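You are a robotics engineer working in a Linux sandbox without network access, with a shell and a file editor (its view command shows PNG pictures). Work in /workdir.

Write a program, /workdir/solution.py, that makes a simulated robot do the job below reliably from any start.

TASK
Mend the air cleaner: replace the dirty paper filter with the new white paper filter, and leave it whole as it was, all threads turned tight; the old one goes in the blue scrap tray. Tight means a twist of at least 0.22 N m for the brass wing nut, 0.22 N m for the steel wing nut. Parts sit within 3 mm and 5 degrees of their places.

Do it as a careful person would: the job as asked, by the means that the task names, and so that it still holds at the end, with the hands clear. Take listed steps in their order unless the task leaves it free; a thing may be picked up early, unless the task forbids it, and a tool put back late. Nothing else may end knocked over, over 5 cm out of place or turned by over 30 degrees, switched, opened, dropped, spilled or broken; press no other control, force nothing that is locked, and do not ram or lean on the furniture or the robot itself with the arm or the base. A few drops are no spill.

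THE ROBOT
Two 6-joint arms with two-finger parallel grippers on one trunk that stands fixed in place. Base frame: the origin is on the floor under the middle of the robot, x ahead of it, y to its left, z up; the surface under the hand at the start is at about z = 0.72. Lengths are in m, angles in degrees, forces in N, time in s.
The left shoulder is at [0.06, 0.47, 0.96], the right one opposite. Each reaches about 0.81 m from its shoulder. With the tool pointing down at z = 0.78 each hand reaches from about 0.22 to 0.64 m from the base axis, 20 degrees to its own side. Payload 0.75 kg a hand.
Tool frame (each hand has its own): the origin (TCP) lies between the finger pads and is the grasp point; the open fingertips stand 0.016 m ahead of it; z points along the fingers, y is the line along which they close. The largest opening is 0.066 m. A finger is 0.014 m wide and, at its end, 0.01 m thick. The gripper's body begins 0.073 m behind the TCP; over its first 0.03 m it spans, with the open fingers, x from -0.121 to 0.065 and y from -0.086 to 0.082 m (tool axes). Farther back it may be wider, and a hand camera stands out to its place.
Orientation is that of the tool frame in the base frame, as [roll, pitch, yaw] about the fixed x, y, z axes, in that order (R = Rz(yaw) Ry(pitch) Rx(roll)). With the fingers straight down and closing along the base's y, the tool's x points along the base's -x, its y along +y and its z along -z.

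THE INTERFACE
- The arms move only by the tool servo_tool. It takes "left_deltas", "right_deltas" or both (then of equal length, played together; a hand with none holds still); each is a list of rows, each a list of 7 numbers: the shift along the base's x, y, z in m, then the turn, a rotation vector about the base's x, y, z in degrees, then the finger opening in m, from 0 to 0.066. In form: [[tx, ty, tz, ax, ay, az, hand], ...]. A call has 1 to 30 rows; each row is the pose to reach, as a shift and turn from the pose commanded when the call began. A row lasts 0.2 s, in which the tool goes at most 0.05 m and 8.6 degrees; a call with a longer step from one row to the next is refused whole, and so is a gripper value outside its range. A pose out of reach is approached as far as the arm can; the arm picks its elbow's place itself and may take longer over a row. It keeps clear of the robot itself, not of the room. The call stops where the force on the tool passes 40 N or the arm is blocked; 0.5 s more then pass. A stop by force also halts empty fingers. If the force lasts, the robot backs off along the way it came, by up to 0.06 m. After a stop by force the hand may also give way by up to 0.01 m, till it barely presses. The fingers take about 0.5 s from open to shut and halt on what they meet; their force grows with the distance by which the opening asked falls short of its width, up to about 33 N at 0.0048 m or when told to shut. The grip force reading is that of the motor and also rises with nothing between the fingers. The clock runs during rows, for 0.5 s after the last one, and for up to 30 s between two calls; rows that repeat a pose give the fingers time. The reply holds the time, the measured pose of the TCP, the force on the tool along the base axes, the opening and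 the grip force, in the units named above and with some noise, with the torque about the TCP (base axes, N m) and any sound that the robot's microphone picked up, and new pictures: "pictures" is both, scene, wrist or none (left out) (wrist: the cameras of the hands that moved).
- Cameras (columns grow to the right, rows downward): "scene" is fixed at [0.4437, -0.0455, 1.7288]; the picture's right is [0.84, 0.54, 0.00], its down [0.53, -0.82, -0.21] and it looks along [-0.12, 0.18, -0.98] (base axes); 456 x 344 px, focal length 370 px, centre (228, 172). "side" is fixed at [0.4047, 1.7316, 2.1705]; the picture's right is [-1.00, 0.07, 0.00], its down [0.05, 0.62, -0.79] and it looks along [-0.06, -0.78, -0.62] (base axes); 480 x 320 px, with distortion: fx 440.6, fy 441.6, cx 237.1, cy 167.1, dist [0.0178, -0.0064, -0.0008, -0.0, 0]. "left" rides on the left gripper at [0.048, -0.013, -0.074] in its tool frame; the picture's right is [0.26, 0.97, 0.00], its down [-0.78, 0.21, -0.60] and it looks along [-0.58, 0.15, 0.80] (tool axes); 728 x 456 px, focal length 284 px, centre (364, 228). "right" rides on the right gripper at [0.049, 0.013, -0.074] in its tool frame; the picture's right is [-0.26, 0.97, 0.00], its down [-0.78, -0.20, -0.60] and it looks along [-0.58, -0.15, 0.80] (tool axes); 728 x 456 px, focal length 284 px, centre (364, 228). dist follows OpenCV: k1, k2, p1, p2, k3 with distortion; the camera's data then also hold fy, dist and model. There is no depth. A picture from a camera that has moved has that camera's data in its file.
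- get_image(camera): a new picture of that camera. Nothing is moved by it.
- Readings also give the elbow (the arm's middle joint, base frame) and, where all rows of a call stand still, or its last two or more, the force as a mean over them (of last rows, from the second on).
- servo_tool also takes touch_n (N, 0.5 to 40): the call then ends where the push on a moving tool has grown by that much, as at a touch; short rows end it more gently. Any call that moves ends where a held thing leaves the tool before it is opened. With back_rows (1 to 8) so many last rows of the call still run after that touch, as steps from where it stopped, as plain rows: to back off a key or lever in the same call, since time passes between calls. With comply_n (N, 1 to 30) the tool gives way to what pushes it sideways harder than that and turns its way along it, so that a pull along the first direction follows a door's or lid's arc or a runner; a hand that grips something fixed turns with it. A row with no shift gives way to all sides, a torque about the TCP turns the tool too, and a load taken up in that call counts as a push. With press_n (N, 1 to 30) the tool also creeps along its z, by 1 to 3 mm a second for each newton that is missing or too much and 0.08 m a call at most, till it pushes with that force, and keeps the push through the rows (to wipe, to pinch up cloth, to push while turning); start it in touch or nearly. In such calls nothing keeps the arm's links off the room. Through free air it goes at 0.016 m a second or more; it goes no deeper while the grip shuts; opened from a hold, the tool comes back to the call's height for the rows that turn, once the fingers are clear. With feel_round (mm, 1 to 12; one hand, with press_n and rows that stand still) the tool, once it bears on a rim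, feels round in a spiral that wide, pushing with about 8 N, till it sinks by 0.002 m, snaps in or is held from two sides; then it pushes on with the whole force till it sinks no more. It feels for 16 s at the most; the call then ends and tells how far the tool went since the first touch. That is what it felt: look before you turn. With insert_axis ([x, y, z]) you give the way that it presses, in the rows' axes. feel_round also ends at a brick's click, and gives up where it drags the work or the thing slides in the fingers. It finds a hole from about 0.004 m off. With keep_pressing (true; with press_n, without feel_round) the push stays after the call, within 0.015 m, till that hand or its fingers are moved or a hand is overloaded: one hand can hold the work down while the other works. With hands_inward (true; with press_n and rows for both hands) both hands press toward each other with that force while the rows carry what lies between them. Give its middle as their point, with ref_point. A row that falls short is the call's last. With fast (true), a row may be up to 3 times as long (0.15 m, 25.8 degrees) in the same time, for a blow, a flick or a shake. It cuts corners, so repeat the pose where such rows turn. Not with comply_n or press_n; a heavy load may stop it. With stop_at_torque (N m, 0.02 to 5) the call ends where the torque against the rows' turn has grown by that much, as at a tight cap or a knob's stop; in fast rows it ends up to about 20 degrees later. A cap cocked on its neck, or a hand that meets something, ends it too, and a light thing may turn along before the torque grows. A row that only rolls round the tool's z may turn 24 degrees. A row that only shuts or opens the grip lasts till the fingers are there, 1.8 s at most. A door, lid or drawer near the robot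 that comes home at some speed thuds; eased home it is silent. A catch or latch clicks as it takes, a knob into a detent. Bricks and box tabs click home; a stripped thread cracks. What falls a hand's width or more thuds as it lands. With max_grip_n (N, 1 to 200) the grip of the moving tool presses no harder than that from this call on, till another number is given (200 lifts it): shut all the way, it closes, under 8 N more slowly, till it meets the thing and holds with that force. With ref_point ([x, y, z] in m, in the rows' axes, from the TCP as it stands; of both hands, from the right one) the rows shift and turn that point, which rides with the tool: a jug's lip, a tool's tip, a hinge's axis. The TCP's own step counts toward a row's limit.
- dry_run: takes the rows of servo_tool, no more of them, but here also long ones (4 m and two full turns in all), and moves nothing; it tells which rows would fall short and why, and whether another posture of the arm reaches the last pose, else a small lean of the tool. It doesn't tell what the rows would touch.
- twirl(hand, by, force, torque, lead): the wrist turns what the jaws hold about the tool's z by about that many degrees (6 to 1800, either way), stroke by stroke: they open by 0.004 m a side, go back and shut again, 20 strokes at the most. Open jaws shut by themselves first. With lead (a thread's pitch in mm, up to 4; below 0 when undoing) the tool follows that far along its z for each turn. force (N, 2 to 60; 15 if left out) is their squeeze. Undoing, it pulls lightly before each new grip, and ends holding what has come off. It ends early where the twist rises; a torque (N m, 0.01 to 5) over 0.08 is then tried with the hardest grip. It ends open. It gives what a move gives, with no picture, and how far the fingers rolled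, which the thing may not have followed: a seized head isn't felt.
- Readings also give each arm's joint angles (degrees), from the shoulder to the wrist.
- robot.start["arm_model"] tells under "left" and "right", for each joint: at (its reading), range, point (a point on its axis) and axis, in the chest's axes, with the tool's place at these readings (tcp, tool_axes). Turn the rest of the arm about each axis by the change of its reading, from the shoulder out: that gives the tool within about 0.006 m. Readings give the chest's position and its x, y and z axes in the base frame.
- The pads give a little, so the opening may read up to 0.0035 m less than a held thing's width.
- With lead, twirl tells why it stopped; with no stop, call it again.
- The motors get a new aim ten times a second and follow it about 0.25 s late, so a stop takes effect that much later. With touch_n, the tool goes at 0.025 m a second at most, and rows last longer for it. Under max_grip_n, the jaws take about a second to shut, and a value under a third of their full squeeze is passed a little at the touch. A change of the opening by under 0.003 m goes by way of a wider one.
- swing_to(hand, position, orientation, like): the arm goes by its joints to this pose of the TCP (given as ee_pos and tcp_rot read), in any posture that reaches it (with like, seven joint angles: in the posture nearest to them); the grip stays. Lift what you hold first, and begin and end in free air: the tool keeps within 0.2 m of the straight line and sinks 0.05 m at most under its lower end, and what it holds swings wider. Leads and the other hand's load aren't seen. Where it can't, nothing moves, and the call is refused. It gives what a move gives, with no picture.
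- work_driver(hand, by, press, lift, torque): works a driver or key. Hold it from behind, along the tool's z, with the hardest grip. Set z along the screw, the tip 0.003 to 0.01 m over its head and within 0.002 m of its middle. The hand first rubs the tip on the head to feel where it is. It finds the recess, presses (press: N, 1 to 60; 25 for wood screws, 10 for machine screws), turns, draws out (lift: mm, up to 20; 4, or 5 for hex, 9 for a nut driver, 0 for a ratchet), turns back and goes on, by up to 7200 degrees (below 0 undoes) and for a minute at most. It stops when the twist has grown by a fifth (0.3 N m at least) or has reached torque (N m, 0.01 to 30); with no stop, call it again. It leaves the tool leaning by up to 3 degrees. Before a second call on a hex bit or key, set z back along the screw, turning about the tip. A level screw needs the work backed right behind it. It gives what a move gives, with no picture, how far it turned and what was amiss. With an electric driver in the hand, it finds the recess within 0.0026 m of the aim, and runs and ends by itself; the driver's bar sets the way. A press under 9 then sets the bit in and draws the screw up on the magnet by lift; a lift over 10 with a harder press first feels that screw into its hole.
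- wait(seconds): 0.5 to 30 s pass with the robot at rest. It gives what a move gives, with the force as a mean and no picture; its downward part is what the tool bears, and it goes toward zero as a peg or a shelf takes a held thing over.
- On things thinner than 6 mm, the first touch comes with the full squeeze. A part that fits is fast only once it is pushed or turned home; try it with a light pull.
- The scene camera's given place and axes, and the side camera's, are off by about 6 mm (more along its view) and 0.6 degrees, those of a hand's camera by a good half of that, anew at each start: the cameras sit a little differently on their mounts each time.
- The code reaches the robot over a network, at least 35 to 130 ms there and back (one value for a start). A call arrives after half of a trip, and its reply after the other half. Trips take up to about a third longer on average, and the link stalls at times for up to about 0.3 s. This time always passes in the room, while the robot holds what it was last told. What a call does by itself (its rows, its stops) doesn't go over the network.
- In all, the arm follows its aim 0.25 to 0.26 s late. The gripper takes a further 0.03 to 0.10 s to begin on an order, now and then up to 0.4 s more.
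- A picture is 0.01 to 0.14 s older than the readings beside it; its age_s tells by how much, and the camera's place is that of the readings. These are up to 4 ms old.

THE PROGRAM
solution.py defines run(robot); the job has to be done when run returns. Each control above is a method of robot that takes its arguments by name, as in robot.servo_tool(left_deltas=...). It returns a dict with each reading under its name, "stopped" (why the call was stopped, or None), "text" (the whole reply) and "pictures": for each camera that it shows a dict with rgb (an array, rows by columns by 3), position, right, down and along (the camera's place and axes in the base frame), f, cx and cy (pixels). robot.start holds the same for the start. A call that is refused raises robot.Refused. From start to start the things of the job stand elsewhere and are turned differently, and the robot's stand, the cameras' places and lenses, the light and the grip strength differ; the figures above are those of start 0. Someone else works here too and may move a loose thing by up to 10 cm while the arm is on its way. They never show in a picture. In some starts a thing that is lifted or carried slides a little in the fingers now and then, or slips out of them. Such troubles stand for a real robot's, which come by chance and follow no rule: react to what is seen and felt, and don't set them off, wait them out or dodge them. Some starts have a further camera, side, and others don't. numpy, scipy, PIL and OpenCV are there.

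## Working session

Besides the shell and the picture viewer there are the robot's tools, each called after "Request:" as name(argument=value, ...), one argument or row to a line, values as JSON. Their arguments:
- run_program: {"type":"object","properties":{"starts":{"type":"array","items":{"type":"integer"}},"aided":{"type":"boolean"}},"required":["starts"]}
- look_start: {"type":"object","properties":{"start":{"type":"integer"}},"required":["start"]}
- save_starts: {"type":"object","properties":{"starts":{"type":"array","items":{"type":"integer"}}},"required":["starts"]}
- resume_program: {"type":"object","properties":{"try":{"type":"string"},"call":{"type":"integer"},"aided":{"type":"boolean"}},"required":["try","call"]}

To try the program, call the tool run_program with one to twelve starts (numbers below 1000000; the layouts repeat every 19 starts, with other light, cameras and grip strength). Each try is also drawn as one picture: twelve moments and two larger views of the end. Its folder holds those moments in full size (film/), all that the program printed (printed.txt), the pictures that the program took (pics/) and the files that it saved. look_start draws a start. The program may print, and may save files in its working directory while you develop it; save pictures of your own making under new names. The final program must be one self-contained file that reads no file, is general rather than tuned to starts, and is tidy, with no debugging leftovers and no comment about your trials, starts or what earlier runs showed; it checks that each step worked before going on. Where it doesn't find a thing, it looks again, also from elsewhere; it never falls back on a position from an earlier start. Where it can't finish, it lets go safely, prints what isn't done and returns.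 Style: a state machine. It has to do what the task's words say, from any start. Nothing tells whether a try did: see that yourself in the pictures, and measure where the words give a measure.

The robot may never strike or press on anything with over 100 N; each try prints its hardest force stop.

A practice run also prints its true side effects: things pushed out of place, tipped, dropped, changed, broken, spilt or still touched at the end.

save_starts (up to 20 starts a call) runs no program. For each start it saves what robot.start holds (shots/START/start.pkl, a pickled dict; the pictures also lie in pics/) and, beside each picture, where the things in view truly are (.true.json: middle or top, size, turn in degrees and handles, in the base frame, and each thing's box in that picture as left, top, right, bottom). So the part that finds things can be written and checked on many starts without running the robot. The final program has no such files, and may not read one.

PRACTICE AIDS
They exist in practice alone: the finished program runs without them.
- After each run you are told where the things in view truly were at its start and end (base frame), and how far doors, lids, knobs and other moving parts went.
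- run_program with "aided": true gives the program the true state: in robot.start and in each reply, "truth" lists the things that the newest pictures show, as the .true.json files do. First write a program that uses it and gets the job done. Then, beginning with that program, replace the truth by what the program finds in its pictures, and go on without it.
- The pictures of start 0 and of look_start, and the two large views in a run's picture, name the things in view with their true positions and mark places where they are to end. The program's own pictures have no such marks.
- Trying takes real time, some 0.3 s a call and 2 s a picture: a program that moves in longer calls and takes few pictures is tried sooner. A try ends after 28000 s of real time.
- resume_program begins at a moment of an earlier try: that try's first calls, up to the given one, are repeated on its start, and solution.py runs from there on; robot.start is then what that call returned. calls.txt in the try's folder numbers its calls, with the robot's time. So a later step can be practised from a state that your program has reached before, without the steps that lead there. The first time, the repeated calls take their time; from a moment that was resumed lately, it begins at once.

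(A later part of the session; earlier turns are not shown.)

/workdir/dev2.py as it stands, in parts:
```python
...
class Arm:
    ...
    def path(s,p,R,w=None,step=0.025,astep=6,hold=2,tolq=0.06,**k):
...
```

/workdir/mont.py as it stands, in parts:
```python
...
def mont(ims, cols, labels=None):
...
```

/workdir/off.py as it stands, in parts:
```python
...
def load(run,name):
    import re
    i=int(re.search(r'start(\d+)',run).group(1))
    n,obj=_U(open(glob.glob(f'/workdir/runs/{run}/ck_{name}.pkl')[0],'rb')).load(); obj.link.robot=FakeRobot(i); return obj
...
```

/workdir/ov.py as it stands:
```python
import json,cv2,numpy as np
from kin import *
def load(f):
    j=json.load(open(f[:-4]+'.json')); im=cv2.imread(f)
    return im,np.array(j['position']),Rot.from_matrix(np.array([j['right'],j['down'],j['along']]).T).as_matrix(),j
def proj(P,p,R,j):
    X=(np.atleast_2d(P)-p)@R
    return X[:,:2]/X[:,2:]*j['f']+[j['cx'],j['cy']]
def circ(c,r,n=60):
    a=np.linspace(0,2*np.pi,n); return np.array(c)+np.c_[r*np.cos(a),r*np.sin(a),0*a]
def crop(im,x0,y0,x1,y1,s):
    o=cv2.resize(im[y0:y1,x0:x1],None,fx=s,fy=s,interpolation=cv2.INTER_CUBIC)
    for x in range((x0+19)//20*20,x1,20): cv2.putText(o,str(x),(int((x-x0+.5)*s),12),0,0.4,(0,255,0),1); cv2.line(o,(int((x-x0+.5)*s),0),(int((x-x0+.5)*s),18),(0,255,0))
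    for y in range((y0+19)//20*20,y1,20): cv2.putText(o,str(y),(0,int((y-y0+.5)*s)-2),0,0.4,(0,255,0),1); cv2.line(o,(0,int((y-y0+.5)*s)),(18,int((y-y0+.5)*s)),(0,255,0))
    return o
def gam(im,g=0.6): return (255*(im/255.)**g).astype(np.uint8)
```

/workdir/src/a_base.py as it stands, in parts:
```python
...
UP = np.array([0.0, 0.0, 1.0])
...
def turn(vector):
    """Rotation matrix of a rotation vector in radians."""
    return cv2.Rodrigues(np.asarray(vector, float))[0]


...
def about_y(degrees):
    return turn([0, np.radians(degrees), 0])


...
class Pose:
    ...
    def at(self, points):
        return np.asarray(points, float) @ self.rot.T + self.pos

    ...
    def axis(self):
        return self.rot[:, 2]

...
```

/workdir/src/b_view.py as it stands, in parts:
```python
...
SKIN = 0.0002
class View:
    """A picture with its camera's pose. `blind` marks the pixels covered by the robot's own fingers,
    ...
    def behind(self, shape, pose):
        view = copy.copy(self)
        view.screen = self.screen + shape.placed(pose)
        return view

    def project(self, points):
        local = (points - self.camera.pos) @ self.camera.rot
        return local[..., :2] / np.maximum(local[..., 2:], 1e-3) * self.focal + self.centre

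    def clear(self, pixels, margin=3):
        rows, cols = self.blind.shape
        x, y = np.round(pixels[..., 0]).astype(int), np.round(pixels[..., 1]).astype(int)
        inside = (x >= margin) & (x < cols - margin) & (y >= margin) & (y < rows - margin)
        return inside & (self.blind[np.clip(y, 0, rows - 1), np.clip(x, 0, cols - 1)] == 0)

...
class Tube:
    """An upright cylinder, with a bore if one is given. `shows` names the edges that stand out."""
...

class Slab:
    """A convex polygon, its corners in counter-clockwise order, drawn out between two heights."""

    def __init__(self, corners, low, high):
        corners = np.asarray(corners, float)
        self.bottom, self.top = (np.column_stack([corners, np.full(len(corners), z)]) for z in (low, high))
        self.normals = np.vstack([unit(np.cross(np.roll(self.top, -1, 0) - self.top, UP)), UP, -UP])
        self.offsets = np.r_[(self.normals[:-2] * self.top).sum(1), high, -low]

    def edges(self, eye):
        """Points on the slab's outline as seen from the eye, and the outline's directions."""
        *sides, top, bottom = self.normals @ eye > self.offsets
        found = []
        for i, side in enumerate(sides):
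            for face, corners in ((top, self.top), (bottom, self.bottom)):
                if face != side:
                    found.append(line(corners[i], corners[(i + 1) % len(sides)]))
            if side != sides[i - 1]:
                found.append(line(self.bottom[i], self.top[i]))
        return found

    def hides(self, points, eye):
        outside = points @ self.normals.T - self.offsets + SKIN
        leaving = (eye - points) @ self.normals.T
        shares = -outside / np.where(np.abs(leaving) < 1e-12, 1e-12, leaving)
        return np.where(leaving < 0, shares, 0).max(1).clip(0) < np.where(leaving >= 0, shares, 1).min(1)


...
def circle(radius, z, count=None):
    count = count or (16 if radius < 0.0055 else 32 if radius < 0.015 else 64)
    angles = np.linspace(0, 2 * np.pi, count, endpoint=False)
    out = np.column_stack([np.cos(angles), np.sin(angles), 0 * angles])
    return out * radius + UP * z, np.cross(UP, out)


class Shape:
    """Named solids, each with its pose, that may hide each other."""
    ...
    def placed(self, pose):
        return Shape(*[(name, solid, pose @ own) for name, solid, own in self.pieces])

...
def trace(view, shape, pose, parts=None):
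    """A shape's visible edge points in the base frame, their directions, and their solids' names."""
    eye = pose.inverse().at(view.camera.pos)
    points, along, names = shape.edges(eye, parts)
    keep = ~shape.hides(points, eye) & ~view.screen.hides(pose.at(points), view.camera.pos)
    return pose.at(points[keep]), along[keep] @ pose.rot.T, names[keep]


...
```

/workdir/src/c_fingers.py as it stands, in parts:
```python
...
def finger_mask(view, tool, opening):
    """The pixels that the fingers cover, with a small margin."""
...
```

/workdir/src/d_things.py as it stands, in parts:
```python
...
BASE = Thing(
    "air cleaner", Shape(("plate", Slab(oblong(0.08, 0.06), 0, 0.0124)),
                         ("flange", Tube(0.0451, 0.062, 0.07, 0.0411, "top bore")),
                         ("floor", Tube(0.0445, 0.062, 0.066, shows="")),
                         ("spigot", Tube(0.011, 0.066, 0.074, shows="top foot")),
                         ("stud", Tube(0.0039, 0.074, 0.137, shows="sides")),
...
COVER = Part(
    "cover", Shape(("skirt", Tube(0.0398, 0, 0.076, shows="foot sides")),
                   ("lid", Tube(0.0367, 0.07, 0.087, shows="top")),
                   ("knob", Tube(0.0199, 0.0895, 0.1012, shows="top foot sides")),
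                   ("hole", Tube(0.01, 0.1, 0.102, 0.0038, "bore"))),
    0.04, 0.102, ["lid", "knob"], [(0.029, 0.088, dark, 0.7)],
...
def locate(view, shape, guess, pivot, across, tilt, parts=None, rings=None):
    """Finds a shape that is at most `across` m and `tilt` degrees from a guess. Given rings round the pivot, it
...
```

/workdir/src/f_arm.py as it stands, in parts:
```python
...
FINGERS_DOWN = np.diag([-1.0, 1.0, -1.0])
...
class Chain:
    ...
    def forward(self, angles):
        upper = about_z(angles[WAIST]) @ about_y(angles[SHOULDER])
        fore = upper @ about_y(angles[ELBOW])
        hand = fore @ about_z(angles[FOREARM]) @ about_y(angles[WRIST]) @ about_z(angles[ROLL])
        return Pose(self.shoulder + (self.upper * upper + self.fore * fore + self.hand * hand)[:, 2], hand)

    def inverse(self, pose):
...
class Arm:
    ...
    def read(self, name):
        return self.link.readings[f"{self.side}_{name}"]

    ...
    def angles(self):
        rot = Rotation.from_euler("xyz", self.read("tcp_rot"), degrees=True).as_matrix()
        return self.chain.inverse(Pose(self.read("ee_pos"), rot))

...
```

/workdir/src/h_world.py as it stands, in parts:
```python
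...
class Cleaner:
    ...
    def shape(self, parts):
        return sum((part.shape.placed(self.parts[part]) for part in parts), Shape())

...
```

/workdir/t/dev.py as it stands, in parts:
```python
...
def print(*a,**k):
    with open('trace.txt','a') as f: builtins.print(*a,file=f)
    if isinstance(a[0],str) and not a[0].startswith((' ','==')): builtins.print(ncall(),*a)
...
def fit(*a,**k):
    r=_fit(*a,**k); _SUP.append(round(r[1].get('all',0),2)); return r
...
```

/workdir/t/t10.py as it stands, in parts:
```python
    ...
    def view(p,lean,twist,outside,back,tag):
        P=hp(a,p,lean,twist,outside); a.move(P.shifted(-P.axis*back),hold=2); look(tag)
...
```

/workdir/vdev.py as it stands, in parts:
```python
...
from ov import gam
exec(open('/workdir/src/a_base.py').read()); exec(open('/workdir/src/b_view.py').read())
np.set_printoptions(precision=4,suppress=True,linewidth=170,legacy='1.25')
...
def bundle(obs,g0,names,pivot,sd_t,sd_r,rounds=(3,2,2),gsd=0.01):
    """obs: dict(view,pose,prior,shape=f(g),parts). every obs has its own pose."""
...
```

View /workdir/runs/027_start5/film.png

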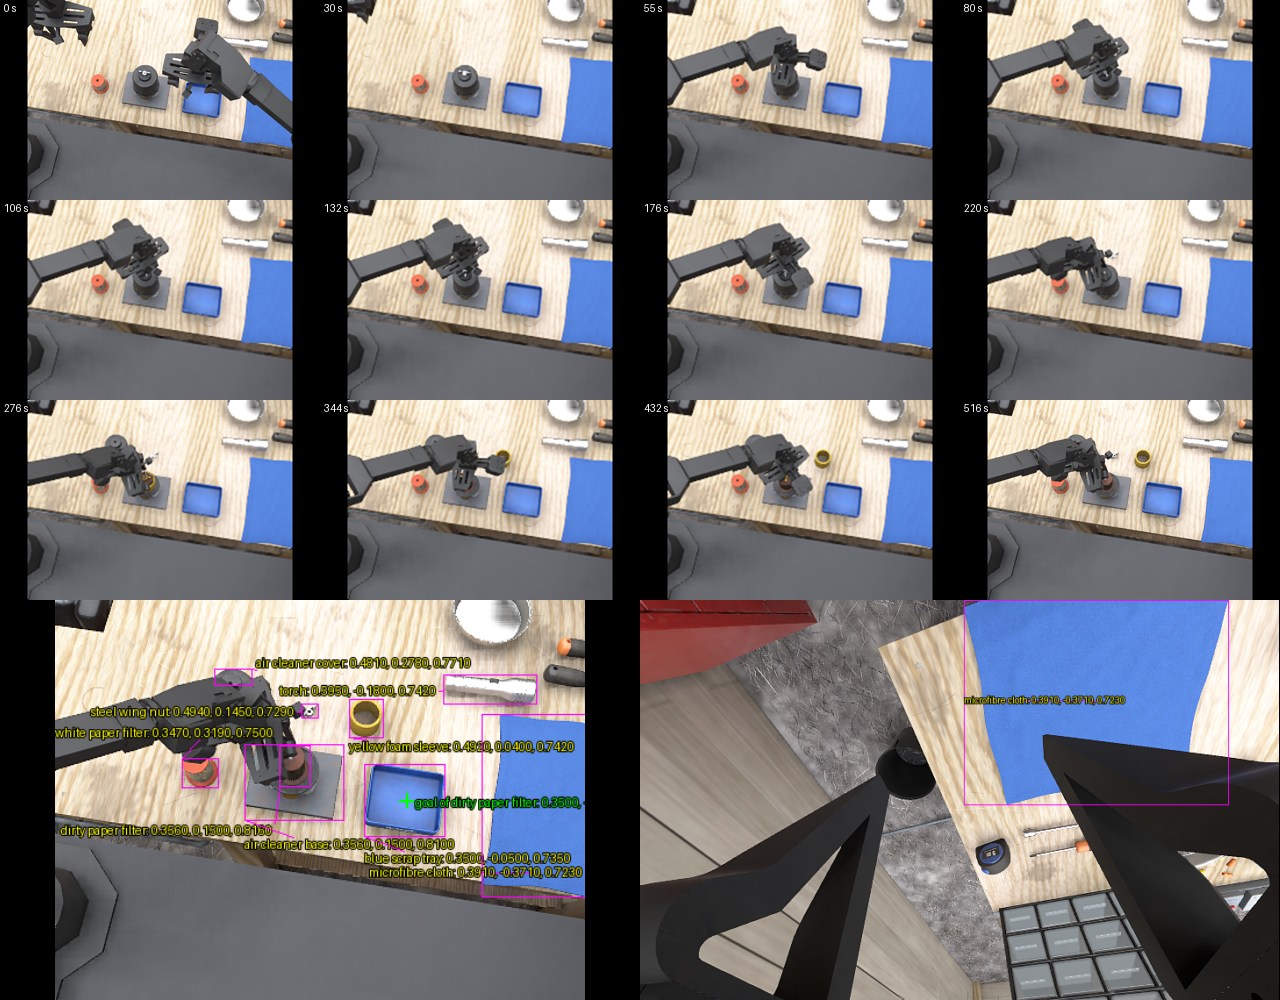

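```bash
cd /workdir; cat lagv.py; cat > x.py <<'EOF'
exec(open('off.py').read())
j=load('027_start6','12_UNSCREW'); h=j.hands[1]; print(h.lag)
L=pickle.load(open('runs/027_start6/log.pkl','rb'))
cmd=h.command
for i,(n,k,o) in enumerate(L,1):
    if i>12 and 'right_deltas' in k:
        r=np.array(k['right_deltas'][-1]); P=h.chain.forward(cmd); cmd=h.chain.inverse(Pose(P.pos+r[:3],turn(np.radians(r[3:6]))@P.rot))
        h.link.readings.update(o); print(i,'ang',h.angles.round(2),'lag',(cmd-h.angles).round(2))
EOF
python3 x.py
```

```text
from vdev import *
import sys
exec(open('src/f_arm.py').read())
def replay(run,side='left'):
    d=glob.glob(f'runs/{run}*')[0]; log=pickle.load(open(d+'/log.pkl','rb')); ch=Chain(start_dict(0),side); aim=None; out=[]; q0=None
    for n,(name,k,o) in enumerate(log):
        if o is None or side+'_ee_pos' not in o: continue
        q=ch.inverse(tool_of(o,side))
        if name=='swing_to' and k['hand']==side: aim=Pose(k['position'],Rotation.from_euler('xyz',k['orientation'],degrees=True).as_matrix())
        elif name=='servo_tool' and side+'_deltas' in k and aim is not None:
            r=k[side+'_deltas'][-1]; aim=Pose(aim.pos+r[:3],turn(np.radians(r[3:6]))@aim.rot)
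            if o['stopped']: aim=tool_of(o,side)
        else: continue
        c=ch.inverse(aim); out.append((n+1,c,q,o))
    return out
if __name__=='__main__':
    R=replay(sys.argv[1]); np.set_printoptions(formatter={'float':lambda x:f'{x:6.2f}'})
    for (n,c,q,o),(_,c0,q0,_) in zip(R[1:],R): print(n,'dc',c-c0,'dq',q-q0,'lag',c-q)
[[-0.0899 -2.     -1.0404 -0.133  -0.33   -0.1382]
 [ 0.1471 -0.09    0.      0.13    0.3224  0.2264]]
14 ang [ 51.12  57.41  22.83  -0.41 101.64 -40.14] lag [-0.22  0.03 -1.68  0.07  0.68 -0.54]
16 ang [ 50.38  54.82  35.97  -0.24  91.44 -38.5 ] lag [-0.28 -3.02  0.32  0.19 -0.53  0.06]
18 ang [ 50.35  54.45  39.82  -0.18  87.39 -38.93] lag [-0.25 -2.64 -0.    0.11 -0.21 -0.13]
20 ang [ 50.31  55.02  40.56  -0.14  86.5  -38.97] lag [-0.18 -0.52 -0.02  0.07 -0.2  -0.23]
21 ang [ 50.23  55.34  40.49  -0.14  86.25 -39.04] lag [-0.15 -0.73  0.69  0.07 -0.7  -0.2 ]
22 ang [ 50.18  55.25  40.71  -0.15  87.39 -39.06] lag [-0.11 -2.65  0.46  0.09 -0.47 -0.18]
23 ang [ 50.17  55.    41.43  -0.03  85.99 -39.1 ] lag [-0.1  -2.61 -0.26 -0.03 -0.04 -0.14]
24 ang [ 50.16  54.52  41.61  -0.07  85.22 -39.02] lag [-0.09 -2.56 -0.44  0.01  0.11 -0.22]
25 ang [ 50.16  54.49  41.61  -0.07  85.26 -39.03] lag [-0.08 -2.64 -0.44  0.01  0.07 -0.21]
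26 ang [ 50.1   54.39  42.49  -0.06  84.62 -39.09] lag [-0.01 -1.21 -1.46  0.02  0.64  0.04]
27 ang [ 50.06  54.44  42.38  -0.04  84.82 -39.12] lag [ 0.02 -1.26 -1.35  0.01  0.45  0.07]
```

```bash
cd /workdir; cat > x.py <<'EOF'
exec(open('off.py').read())
j=load('027_start6','12_UNSCREW'); h=j.hands[1]; print(h.lag)
L=pickle.load(open('runs/027_start6/log.pkl','rb'))
cmd=h.command
for i,(n,k,o) in enumerate(L,1):
    if i>12 and 'right_deltas' in k:
        r=np.array(k['right_deltas'][-1]); P=h.chain.forward(cmd); c0=cmd; cmd=h.chain.inverse(Pose(P.pos+r[:3],turn(np.radians(r[3:6]))@P.rot))
        h.link.readings.update(o); print(i,'ang',h.angles.round(2),o['right_joint angles'],'cmd',cmd.round(2), o['time_s'],len(k['right_deltas']))
print(L[19][1])
print(L[25][2]['text'][:900])
EOF
python3 x.py; python3 lagv.py 027_start5 | sed -n '8,22p'
```

```text
[[-0.0899 -2.     -1.0404 -0.133  -0.33   -0.1382]
 [ 0.1471 -0.09    0.      0.13    0.3224  0.2264]]
14 ang [ 51.12  57.41  22.83  -0.41 101.64 -40.14] [51.1, 46.1, 0.0, 34.2, -0.5, 101.6, -40.2] cmd [ 50.9   57.44  21.15  -0.35 102.32 -40.68] 42.2 21
16 ang [ 50.38  54.82  35.97  -0.24  91.44 -38.5 ] [50.4, 43.6, 0.0, 47.2, -0.3, 91.4, -38.6] cmd [ 50.1   51.8   36.3   -0.05  90.91 -38.44] 45.8 3
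18 ang [ 50.35  54.45  39.82  -0.18  87.39 -38.93] [50.3, 43.3, 0.0, 50.9, -0.3, 87.5, -39.0] cmd [ 50.1   51.8   39.82  -0.07  87.18 -39.06] 50.6 2
20 ang [ 50.31  55.02  40.56  -0.14  86.5  -38.97] [50.3, 43.8, 0.0, 51.8, -0.1, 86.5, -39.1] cmd [ 50.12  54.49  40.54  -0.07  86.3  -39.2 ] 56.2 2
21 ang [ 50.23  55.34  40.49  -0.14  86.25 -39.04] [50.2, 44.0, 0.0, 51.9, -0.1, 86.2, -39.1] cmd [ 50.08  54.61  41.17  -0.07  85.55 -39.24] 57.1 2
22 ang [ 50.18  55.25  40.71  -0.15  87.39 -39.06] [50.2, 44.0, 0.0, 51.9, -0.1, 87.5, -39.1] cmd [ 50.08  52.6   41.17  -0.07  86.93 -39.24] 58.1 2
23 ang [ 50.17  55.    41.43  -0.03  85.99 -39.1 ] [50.2, 43.8, 0.0, 52.6, -0.1, 86.1, -39.1] cmd [ 50.08  52.39  41.17  -0.07  85.95 -39.24] 59.1 2
24 ang [ 50.16  54.52  41.61  -0.07  85.22 -39.02] [50.1, 43.4, 0.0, 52.7, -0.1, 85.4, -39.1] cmd [ 50.08  51.96  41.17  -0.07  85.33 -39.24] 60.1 2
25 ang [ 50.16  54.49  41.61  -0.07  85.26 -39.03] [50.1, 43.3, 0.0, 52.8, -0.1, 85.3, -39.1] cmd [ 50.08  51.85  41.17  -0.07  85.33 -39.24] 61.0 2
26 ang [ 50.1   54.39  42.49  -0.06  84.62 -39.09] [50.1, 43.2, 0.0, 53.6, -0.1, 84.8, -39.2] cmd [ 50.09  53.18  41.03  -0.04  85.27 -39.05] 61.8 1
27 ang [ 50.06  54.44  42.38  -0.04  84.82 -39.12] [50.1, 43.2, 0.0, 53.6, -0.1, 84.8, -39.2] cmd [ 50.09  53.18  41.03  -0.04  85.27 -39.05] 63.0 2
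{'right_deltas': [[-0.0009597851157001625, -0.0008380858897818477, -0.02931644601240524, -1.9428575964359094, 1.6239641869296264, 0.15716145341196128, 0.046], [-0.0009597851157001625, -0.0008380858897818477, -0.02931644601240524, -1.9428575964359094, 1.6239641869296264, 0.15716145341196128, 0.046]], 'pictures': 'none'}
time_s: 61.8
left_ee_pos: [0.2802, 0.5498, 1.0446]
left_tcp_rot: [-179.5, -1.2, -179.9]
left_contact_force: [3.9, 1.3, -0.5]
left_moment: [-0.03, 0.05, 0.02]
left_width: 0.0659
left_gripper_force: 0.1
left_joint angles: [-20.0, -22.7, 0.0, 115.7, 0.0, 88.3, -19.9]
left_elbow: [0.0037, 0.4506, 1.2629]
right_ee_pos: [0.4075, -0.055, 0.9026]
right_tcp_rot: [179.1, -1.2, -90.8]
right_contact_force: [-2.7, -2.8, -2.0]
right_moment: [0.11, -0.16, -0.01]
right_width: 0.0464
right_gripper_force: 0.1
right_joint angles: [50.1, 43.2, 0.0, 53.6, -0.1, 84.8, -39.2]
right_elbow: [0.2185, -0.278, 1.1375]
right joints allow a turn about the tool's z of: [210.0, -130.0]
chest position: [0.0001, -0.0001, 0.9601]
chest axes: [[1.0, 0.0, 0.0], [0.0, 1.0, 0.0], [0.0, 0.0, 1.0]]
21 dc [ -0.04   0.45   0.34  -0.16  -0.79  -0.07] dq [  0.00   0.51   0.20   0.01  -0.56   0.08] lag [ -0.11  -0.05  -0.15   0.03   0.00  -0.36]
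22 dc [  0.00  -0.00  -0.00  -0.43  -0.00   0.00] dq [ -0.13  -0.03   0.17  -0.14  -0.12  -0.48] lag [  0.02  -0.02  -0.32  -0.26   0.12   0.12]
23 dc [ -0.00   0.00   0.00   0.57   0.00  -0.00] dq [  0.01   0.29   0.00   0.38   0.21  -0.03] lag [  0.01  -0.31  -0.32  -0.06  -0.08   0.15]
24 dc [ -0.00  -2.13   0.00  -0.32  -0.32  -0.00] dq [ -0.05  -0.16  -0.05  -0.21  -0.56  -0.08] lag [  0.06  -2.27  -0.26  -0.17   0.16   0.23]
25 dc [ -0.00  -0.04   0.00  -0.00   0.50   0.00] dq [  0.04  -0.04   0.01  -0.09   0.52   0.09] lag [  0.02  -2.28  -0.27  -0.08   0.13   0.14]
26 dc [ -0.00  -0.07   0.00   0.00  -0.00  -0.00] dq [ -0.04   0.01  -0.08   0.07   0.28  -0.05] lag [  0.06  -2.35  -0.20  -0.15  -0.15   0.19]
27 dc [ -0.00  -0.02   0.00   0.00  -0.24  -0.00] dq [ -0.02  -0.09   0.06   0.00  -0.11  -0.02] lag [  0.08  -2.28  -0.26  -0.15  -0.28   0.21]
28 dc [  0.00  -0.00   0.00   0.00  -0.14  -0.00] dq [  0.03  -0.03   0.01  -0.08  -0.05   0.06] lag [  0.04  -2.24  -0.27  -0.08  -0.37   0.15]
29 dc [  0.00  -0.00   0.00   0.00  -0.09  -0.00] dq [  0.00  -0.07   0.05   0.01  -0.26  -0.01] lag [  0.04  -2.17  -0.32  -0.08  -0.20   0.16]
30 dc [  0.06   1.05  -0.25   0.02   0.21  -0.06] dq [  0.02   0.00  -0.03   0.00  -0.12   0.02] lag [  0.08  -1.13  -0.54  -0.06   0.13   0.08]
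31 dc [  0.00   0.00   0.00   0.00   0.00   0.00] dq [  0.07   0.03  -0.05  -0.24   0.09   0.16] lag [  0.01  -1.16  -0.49   0.17   0.05  -0.08]
32 dc [  0.09   0.03  -0.08  -0.23  -0.03   0.18] dq [  0.03  -0.04   0.07  -0.08  -0.10   0.06] lag [  0.07  -1.08  -0.64   0.01   0.11   0.04]
33 dc [  0.00   0.00   0.00   0.00   0.00 -133.75] dq [  0.25   0.01  -0.11   0.24   0.40 -132.82] lag [ -0.19  -1.09  -0.52  -0.22  -0.29  -0.88]
34 dc [  0.11  -0.04   0.07  -0.01  -0.03 180.11] dq [ -0.08  -0.02  -0.11  -0.21   0.16 179.41] lag [  0.00  -1.11  -0.35  -0.02  -0.48  -0.18]
35 dc [ -0.00   0.00  -0.00   0.00   0.00 -180.11] dq [ -0.02  -0.05  -0.01  -0.12   0.04 -179.47] lag [  0.02  -1.06  -0.33   0.10  -0.53  -0.82]
```

```bash
cd /workdir; cat > vv.py <<'EOF'
# vv.py run calls(comma) cols box scale : overlay of recorded fits
exec(open('/workdir/off.py').read())
import json
from mont import mont
from ov import gam
def picfile(run,n,off=0):
    d=glob.glob(f'/workdir/runs/{run}*')[0]; L=pickle.load(open(d+'/log.pkl','rb'))
    off=pickle.load(open(d+'/views.pkl','rb')) and off
    k=sum(1 for e in L[:n-off] if e[0]=='get_image')
    fs=[f for f in sorted(glob.glob(d+'/pics/*.png')) if not os.path.basename(f).startswith('000')]
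    return fs[k-1]
def loadpic(f):
    j=json.load(open(f[:-4]+'.json')); j['rgb']=cv2.imread(f)[:,:,::-1].copy(); return j
def recs(run): return pickle.load(open(glob.glob(f'/workdir/runs/{run}*')[0]+'/views.pkl','rb'))
def getview(run,n,off=0):
    r=[r for r in recs(run) if r[0]==n][-1]; v=View(loadpic(picfile(run,n,off))); v.tool=Pose(r[2],r[3]); v.camera=v.tool@Pose(r[4],r[5]); v.blind=finger_mask(v,v.tool,r[6]); v.width=r[6]
    return v,[(eval(a),Pose(b,c)) for a,b,c in r[7]]
def draw(view,items,box=None,sc=2,g=0.6,dots=True):
    im=gam(view.rgb[:,:,::-1],g).copy()
    x0,y0,x1,y1=box or (0,0,im.shape[1],im.shape[0])
    im=cv2.resize(im[y0:y1,x0:x1],None,fx=sc,fy=sc,interpolation=cv2.INTER_CUBIC)
    for i,((t,pose),col) in enumerate(zip(items,[(0,0,255),(0,255,0),(255,0,255),(255,255,0),(0,128,255)]*3)):
        v=view
        for k,(t2,p2) in enumerate(items):
            if k!=i: v=v.behind(t2.shape,p2)
        P,_,_=trace(v,t.shape,pose); U=view.project(P)
        for u in U[view.clear(U)]:
            if dots: cv2.circle(im,(int((u[0]-x0+.5)*sc*16-8),int((u[1]-y0+.5)*sc*16-8)),16,col,-1,cv2.LINE_AA,4)
    return im
if __name__=='__main__':
    run=sys.argv[1]; ns=list(map(int,sys.argv[2].split(','))); cols=int(sys.argv[3])
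    box=list(map(int,sys.argv[4].split(','))) if len(sys.argv)>4 and sys.argv[4]!='-' else None; sc=float(sys.argv[5]) if len(sys.argv)>5 else 1
    off=int(sys.argv[6]) if len(sys.argv)>6 else 0
    cv2.imwrite('/workdir/tmp/a.png',mont([draw(*getview(run,n,off),box,sc) for n in ns],cols,[str(n) for n in ns]))
EOF
ls runs/027_start0/pics | head -20; python3 vv.py 027_start0 79,83,90,110,112,122 3 220,60,540,380 2
```

```text
000_left.json
000_left.png
000_right.json
000_right.png
000_scene.json
000_scene.png
000_side.json
000_side.png
003_scene.json
003_scene.png
006_right.json
006_right.png
009_right.json
009_right.png
013_left.json
013_left.png
016_left.json
016_left.png
019_left.json
019_left.png
```

View /workdir/tmp/a.png

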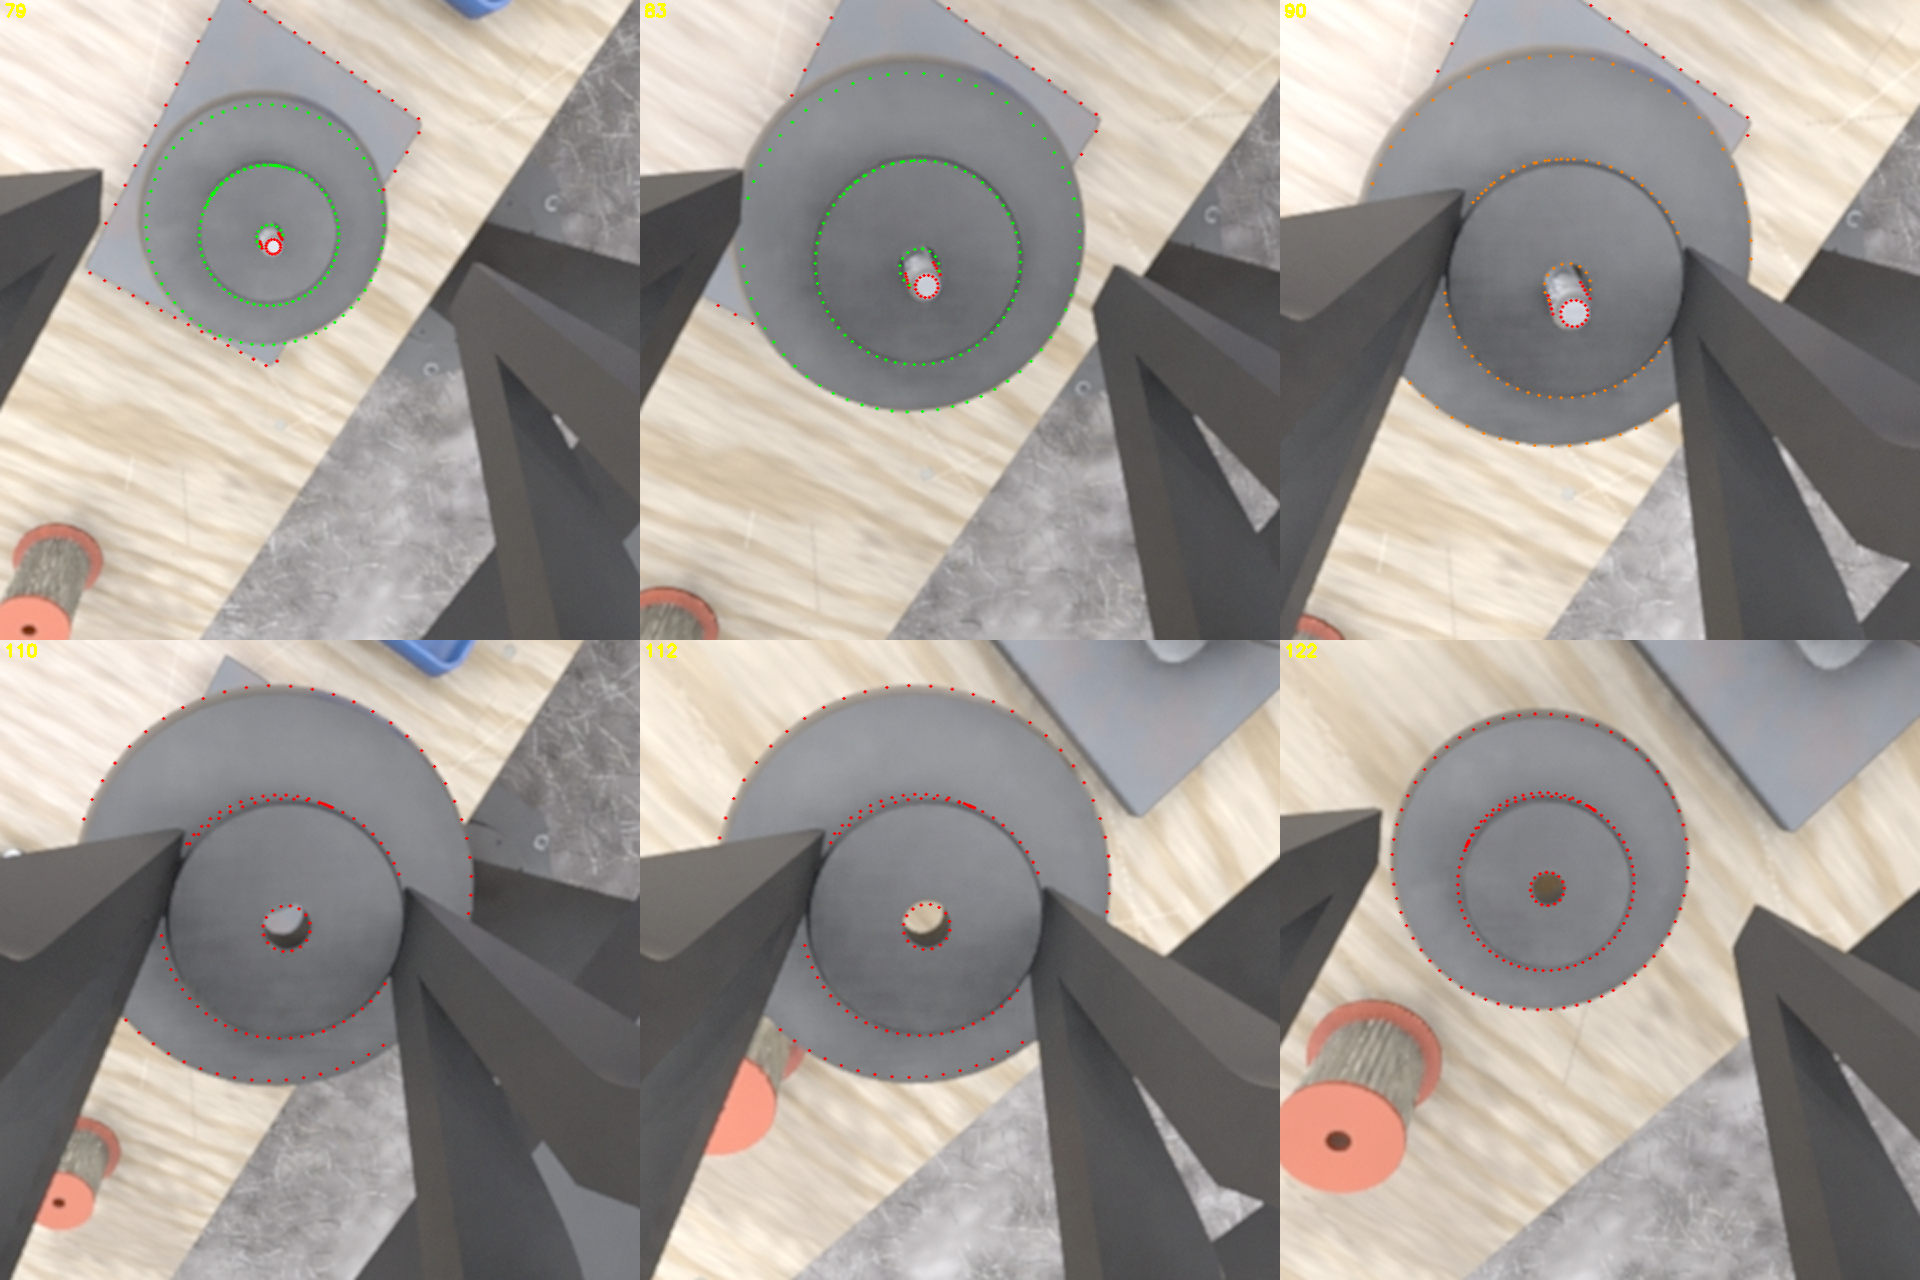

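```bash
cd /workdir; python3 - <<'EOF'
s=open('src/b_view.py').read()
s=s.replace('''class Slab:
''','''class Dome:
    """A rounded shoulder, given as rings of (radius, height). Only its outline stands out."""

    def __init__(self, *rings):
        self.radii, self.heights = np.array(rings).T

    def edges(self, eye):
        out, along = circle(1.0, 0)
        widest = np.argmax((self.radii - (out @ eye)[:, None]) / np.maximum(eye[2] - self.heights, 1e-3), axis=1)
        return [(out * self.radii[widest, None] + UP * self.heights[widest, None], along)]

    def hides(self, points, eye):
        return np.any([Tube(radius - 2 * SKIN, self.heights[0], height).hides(points, eye)
                       for radius, height in zip(self.radii[1:], self.heights[1:])], axis=0)


class Slab:
''')
open('src/b_view.py','w').write(s)
EOF
cat > cal_d.py <<'EOF'
from vv import *
import re
exec(re.search(r'def bundle.*?return g\n',open('vdev.py').read(),re.S).group(0))
def cover(g):
    return Shape(("skirt", Tube(g['R'], 0, 0.076, shows="foot sides")),
                   ("lid", Dome((g['R'],0.076),(g['r1'],0.080),(g['r2'],0.083),(g['r3'],0.0855),(g['r4'],0.0875))),
                   ("knob", Tube(g['kr'], g['k0'], g['k1'], shows="top foot sides")),
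                   ("hole", Tube(0.01, 0.1, 0.102, g['hr'], "bore")))
obs=[]
for run in ('027_start0','027_start5','027_start6'):
    for r in recs(run):
        names=[a for a,_,_ in r[7]]
        if 'COVER' in names and 'BASE' in names and 'OLD_FILTER' not in names:
            v,items=getview(run,r[0]); it=dict(items); B=it[BASE]
            off=np.zeros(3) if r[0]<30 else np.array([0.0008,0.0008,0])*(-1 if run[-1]=='0' else 1)
            for t,p in items:
                if t not in (BASE,COVER): v=v.behind(t.shape,p)
            obs.append(dict(view=v,pose=B,prior=B,shape=lambda g,off=off:BASE.shape+cover(g).placed(Pose(UP*0.066+off)),n=(run,r[0]),off=off))
g=dict(R=0.0398,r1=0.0395,r2=0.0388,r3=0.0377,r4=0.0362,kr=0.0199,k0=0.0895,k1=0.1012,hr=0.0038)
obs=[o for o in obs if o['n'][1]<30]
print([o['n'] for o in obs])
g=bundle(obs,g,['R','r1','r2','r3','r4','kr','k1','k0'],UP*0.168,0.003,1.0,rounds=(4,3,2,2,2),gsd=0.001)
class T: pass
ims=[]
for o in obs[2:5]+obs[-3:]:
    t=T(); t.shape=o['shape'](g); c=o['view'].project(o['pose'].at(UP*0.13)).astype(int); x0=max(0,c[0]-110); y0=max(0,c[1]-110)
    ims.append(draw(o['view'],[(t,o['pose'])],[x0,y0,x0+220,y0+220],2.8))
cv2.imwrite('tmp/a.png',mont(ims,3,['']*6))
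EOF
python3 cal_d.py
```

```text
[('027_start0', 5), ('027_start0', 10), ('027_start0', 14), ('027_start0', 16), ('027_start0', 18), ('027_start5', 5), ('027_start5', 10), ('027_start5', 14), ('027_start5', 16), ('027_start5', 18), ('027_start6', 5), ('027_start6', 10), ('027_start6', 15), ('027_start6', 17), ('027_start6', 19)]
{'R': (39.79, 0.02), 'r1': (39.69, 0.03), 'r2': (38.39, 0.5), 'r3': (37.45, 0.05), 'r4': (36.44, 0.04), 'kr': (19.95, 0.02), 'k1': (101.39, 0.05), 'k0': (89.66, 0.08)}
{'plate': (354, 1.0, 0.11), 'flange': (739, 0.95, 0.14), 'stud': (120, 0.67, 0.59), 'tip': (240, 0.88, 0.23), 'skirt': (649, 0.84, 0.22), 'lid': (920, 0.8, 0.16), 'knob': (1571, 0.89, 0.14), 'hole': (177, 0.36, 1.06)}
[0.79, 0.79, 0.87, 0.87, 0.88, 0.78, 0.83, 0.88, 0.93, 0.93, 0.84, 0.8, 0.92, 0.92, 0.9]
```

View /workdir/tmp/a.png

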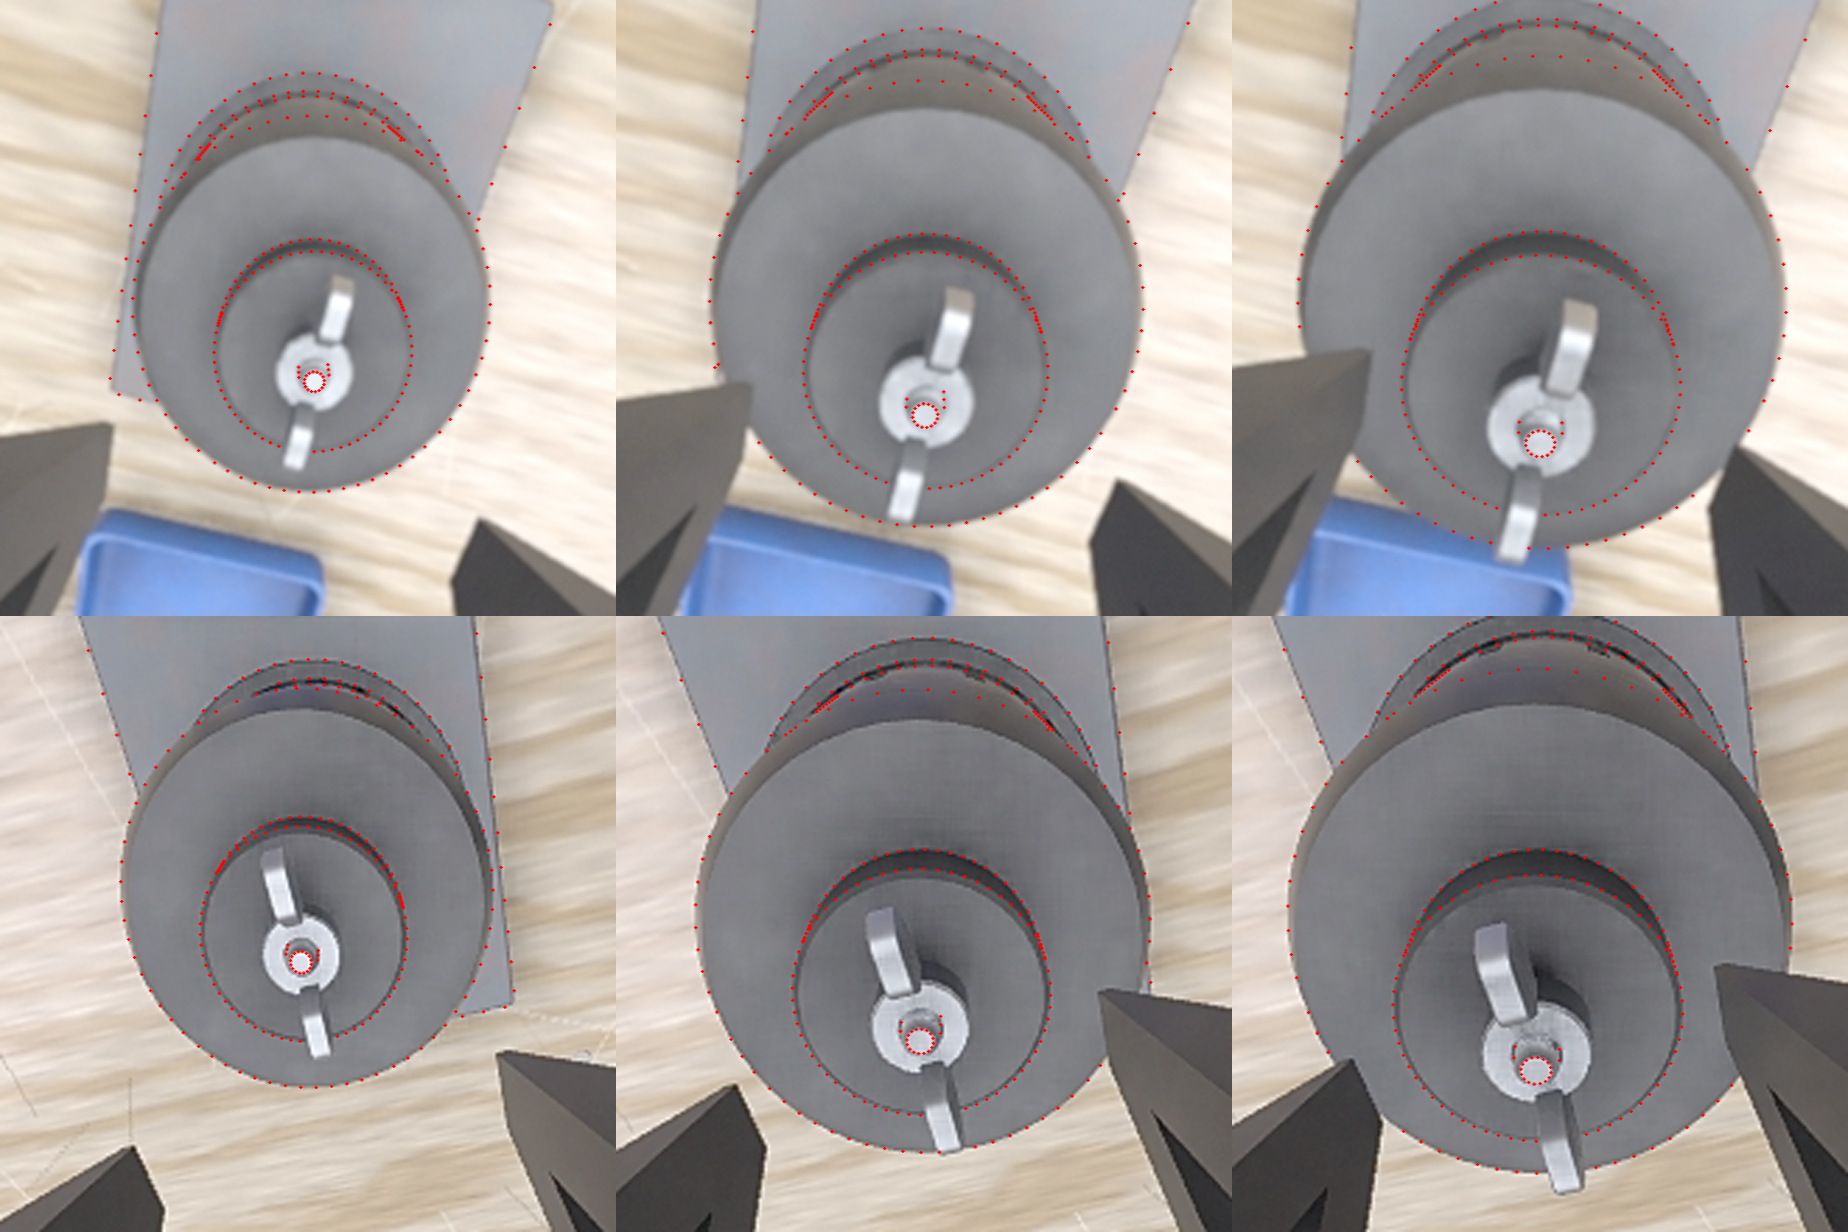

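```bash
cd /workdir; cat > x.py <<'EOF'
from vv import *
def cover(crease):
    return Shape(("skirt", Tube(0.0398, 0, 0.08, shows="sides")),
                   ("lid", Dome((0.0398,0),(0.0397,0.080),(0.0365,0.0873))),
                   *([("lid", Tube(0.0365,0.08,0.0873,shows="top"))] if crease else []),
                   ("knob", Tube(0.0199, 0.0896, 0.1014, shows="top foot sides")),
                   ("hole", Tube(0.01, 0.1, 0.102, 0.0038, "bore")))
for run,ns in (('027_start0',(90,110,112)),('027_start5',(99,119,121))):
    for n in ns:
        v,items=getview(run,n); P=dict(items)[COVER]
        guess=v.tool@Pose([-0.0342,0,0.102],(about_y(20)@FINGERS_DOWN).T)
        for name,sh in (('old',COVER.shape),('dome',cover(0)),('both',cover(1))):
            p,s=locate(v,sh,guess,UP*0.1,0.006,3); H=v.tool.inverse()@p
            print(run,n,name,(H.at(UP*0.1)*1000).round(1),np.degrees(H.axis[:2]).round(1),'abs tilt',np.degrees(p.axis[:2]).round(1),{k:round(x,2) for k,x in s.items()})
for run,ns in (('027_start0',(5,14,18,79,81,83)),('027_start5',(18,88,92))):
    for n in ns:
        v,items=getview(run,n); B=dict(items)[BASE]; v=v.behind(BASE.shape,B)
        for name,sh in (('dome',cover(0)),('both',cover(1))):
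            p,s=fit(v,sh,B@Pose(UP*0.066),UP*0.1,(0.0005,0.0005,0.002),(0.3,0.3,5),(4,3,2,2)); print(run,n,name,((B.inverse()@p).pos*1000).round(1),round(s['all'],2))
EOF
python3 x.py
```

```text
027_start0 90 old [-0.2 -0.1  7. ] [20.  -0.2] abs tilt [0.  0.4] {'lid': 0.76, 'knob': 0.98, 'hole': 0.5, 'all': 0.83}
027_start0 90 dome [-0.2 -0.1  7.2] [20.1 -0.3] abs tilt [0.1 0.3] {'lid': 0.96, 'knob': 0.98, 'hole': 0.5, 'all': 0.91}
027_start0 90 both [-0.1 -0.1  7.1] [20.1 -0.2] abs tilt [0.1 0.3] {'lid': 0.85, 'knob': 0.98, 'hole': 0.5, 'all': 0.86}
027_start0 110 old [-0.1 -0.1  7. ] [20.  -0.3] abs tilt [ 0.2 -0.4] {'lid': 0.84, 'knob': 1.0, 'hole': 0.88, 'all': 0.92}
027_start0 110 dome [-0.1 -0.1  7.1] [20.1 -0.3] abs tilt [ 0.2 -0.4] {'lid': 0.98, 'knob': 1.0, 'hole': 0.88, 'all': 0.97}
027_start0 110 both [-0.1 -0.1  7. ] [20.1 -0.3] abs tilt [ 0.2 -0.4] {'lid': 0.91, 'knob': 1.0, 'hole': 0.88, 'all': 0.94}
027_start0 112 old [-0.3 -0.1  7.9] [19.9 -0.2] abs tilt [ 2.9 -1.6] {'lid': 0.8, 'knob': 1.0, 'hole': 0.94, 'all': 0.92}
027_start0 112 dome [-0.3 -0.1  8. ] [20.  -0.2] abs tilt [ 2.9 -1.7] {'lid': 1.0, 'knob': 1.0, 'hole': 0.94, 'all': 0.99}
027_start0 112 both [-0.3 -0.1  7.9] [20.1 -0.2] abs tilt [ 2.9 -1.7] {'lid': 0.89, 'knob': 1.0, 'hole': 0.94, 'all': 0.93}
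027_start5 99 old [-1.   0.4  7.4] [17.6  1. ] abs tilt [-1.7  1.8] {'lid': 0.91, 'knob': 0.52, 'hole': 0.56, 'all': 0.66}
027_start5 99 dome [-1.3  0.4  7.8] [18.   0.8] abs tilt [-1.4  1.5] {'lid': 0.98, 'knob': 0.59, 'hole': 0.5, 'all': 0.71}
027_start5 99 both [-1.2  0.5  7.8] [18.1  1. ] abs tilt [-1.6  1.3] {'lid': 0.78, 'knob': 0.57, 'hole': 0.69, 'all': 0.69}
027_start5 119 old [-0.5 -0.1  8.4] [19.4 -0.3] abs tilt [ 1.4 -1.2] {'lid': 0.98, 'knob': 0.93, 'hole': 1.0, 'all': 0.96}
027_start5 119 dome [-0.6 -0.1  8.5] [19.5 -0.2] abs tilt [ 1.4 -1.3] {'lid': 0.98, 'knob': 0.92, 'hole': 1.0, 'all': 0.95}
027_start5 119 both [-0.4 -0.1  8.3] [19.5 -0.2] abs tilt [ 1.4 -1.3] {'lid': 0.98, 'knob': 0.93, 'hole': 1.0, 'all': 0.96}
027_start5 121 old [-0.6 -0.   8.7] [19.4 -0. ] abs tilt [-0.  -0.1] {'lid': 0.72, 'knob': 0.96, 'hole': 1.0, 'all': 0.88}
027_start5 121 dome [-0.6 -0.   8.8] [19.3 -0.1] abs tilt [ 0. -0.] {'lid': 0.96, 'knob': 0.97, 'hole': 1.0, 'all': 0.97}
027_start5 121 both [-0.5 -0.1  8.6] [19.5 -0.1] abs tilt [ 0.1 -0.1] {'lid': 0.84, 'knob': 0.95, 'hole': 1.0, 'all': 0.9}
027_start0 5 dome [-0.1 -0.1 65.8] 0.8
027_start0 5 both [ 0.  -0.2 66. ] 0.81
027_start0 14 dome [ 0.1  0.  65.4] 0.83
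027_start0 14 both [-0.  -0.1 65.8] 0.84
027_start0 18 dome [ 0.1  0.1 66. ] 0.9
027_start0 18 both [ 0.1  0.  66.2] 0.88
027_start0 79 dome [ 0.1 -0.1 62.6] 0.73
027_start0 79 both [ 0.7  0.5 65. ] 0.71
027_start0 81 dome [ 0.5  0.3 63.8] 0.76
027_start0 81 both [ 0.9  0.7 65.2] 0.64
027_start0 83 dome [ 0.4  0.2 64.3] 0.76
027_start0 83 both [ 0.8  0.7 64.7] 0.7
027_start5 18 dome [ 0.1  0.1 66.1] 0.94
027_start5 18 both [ 0.   0.1 66.2] 0.93
027_start5 88 dome [ 0.3  0.4 63.4] 0.8
027_start5 88 both [ 0.6  0.9 65.7] 0.86
027_start5 92 dome [-1.1 -0.3 63.1] 0.91
027_start5 92 both [ 0.5  1.  66.3] 0.89
```

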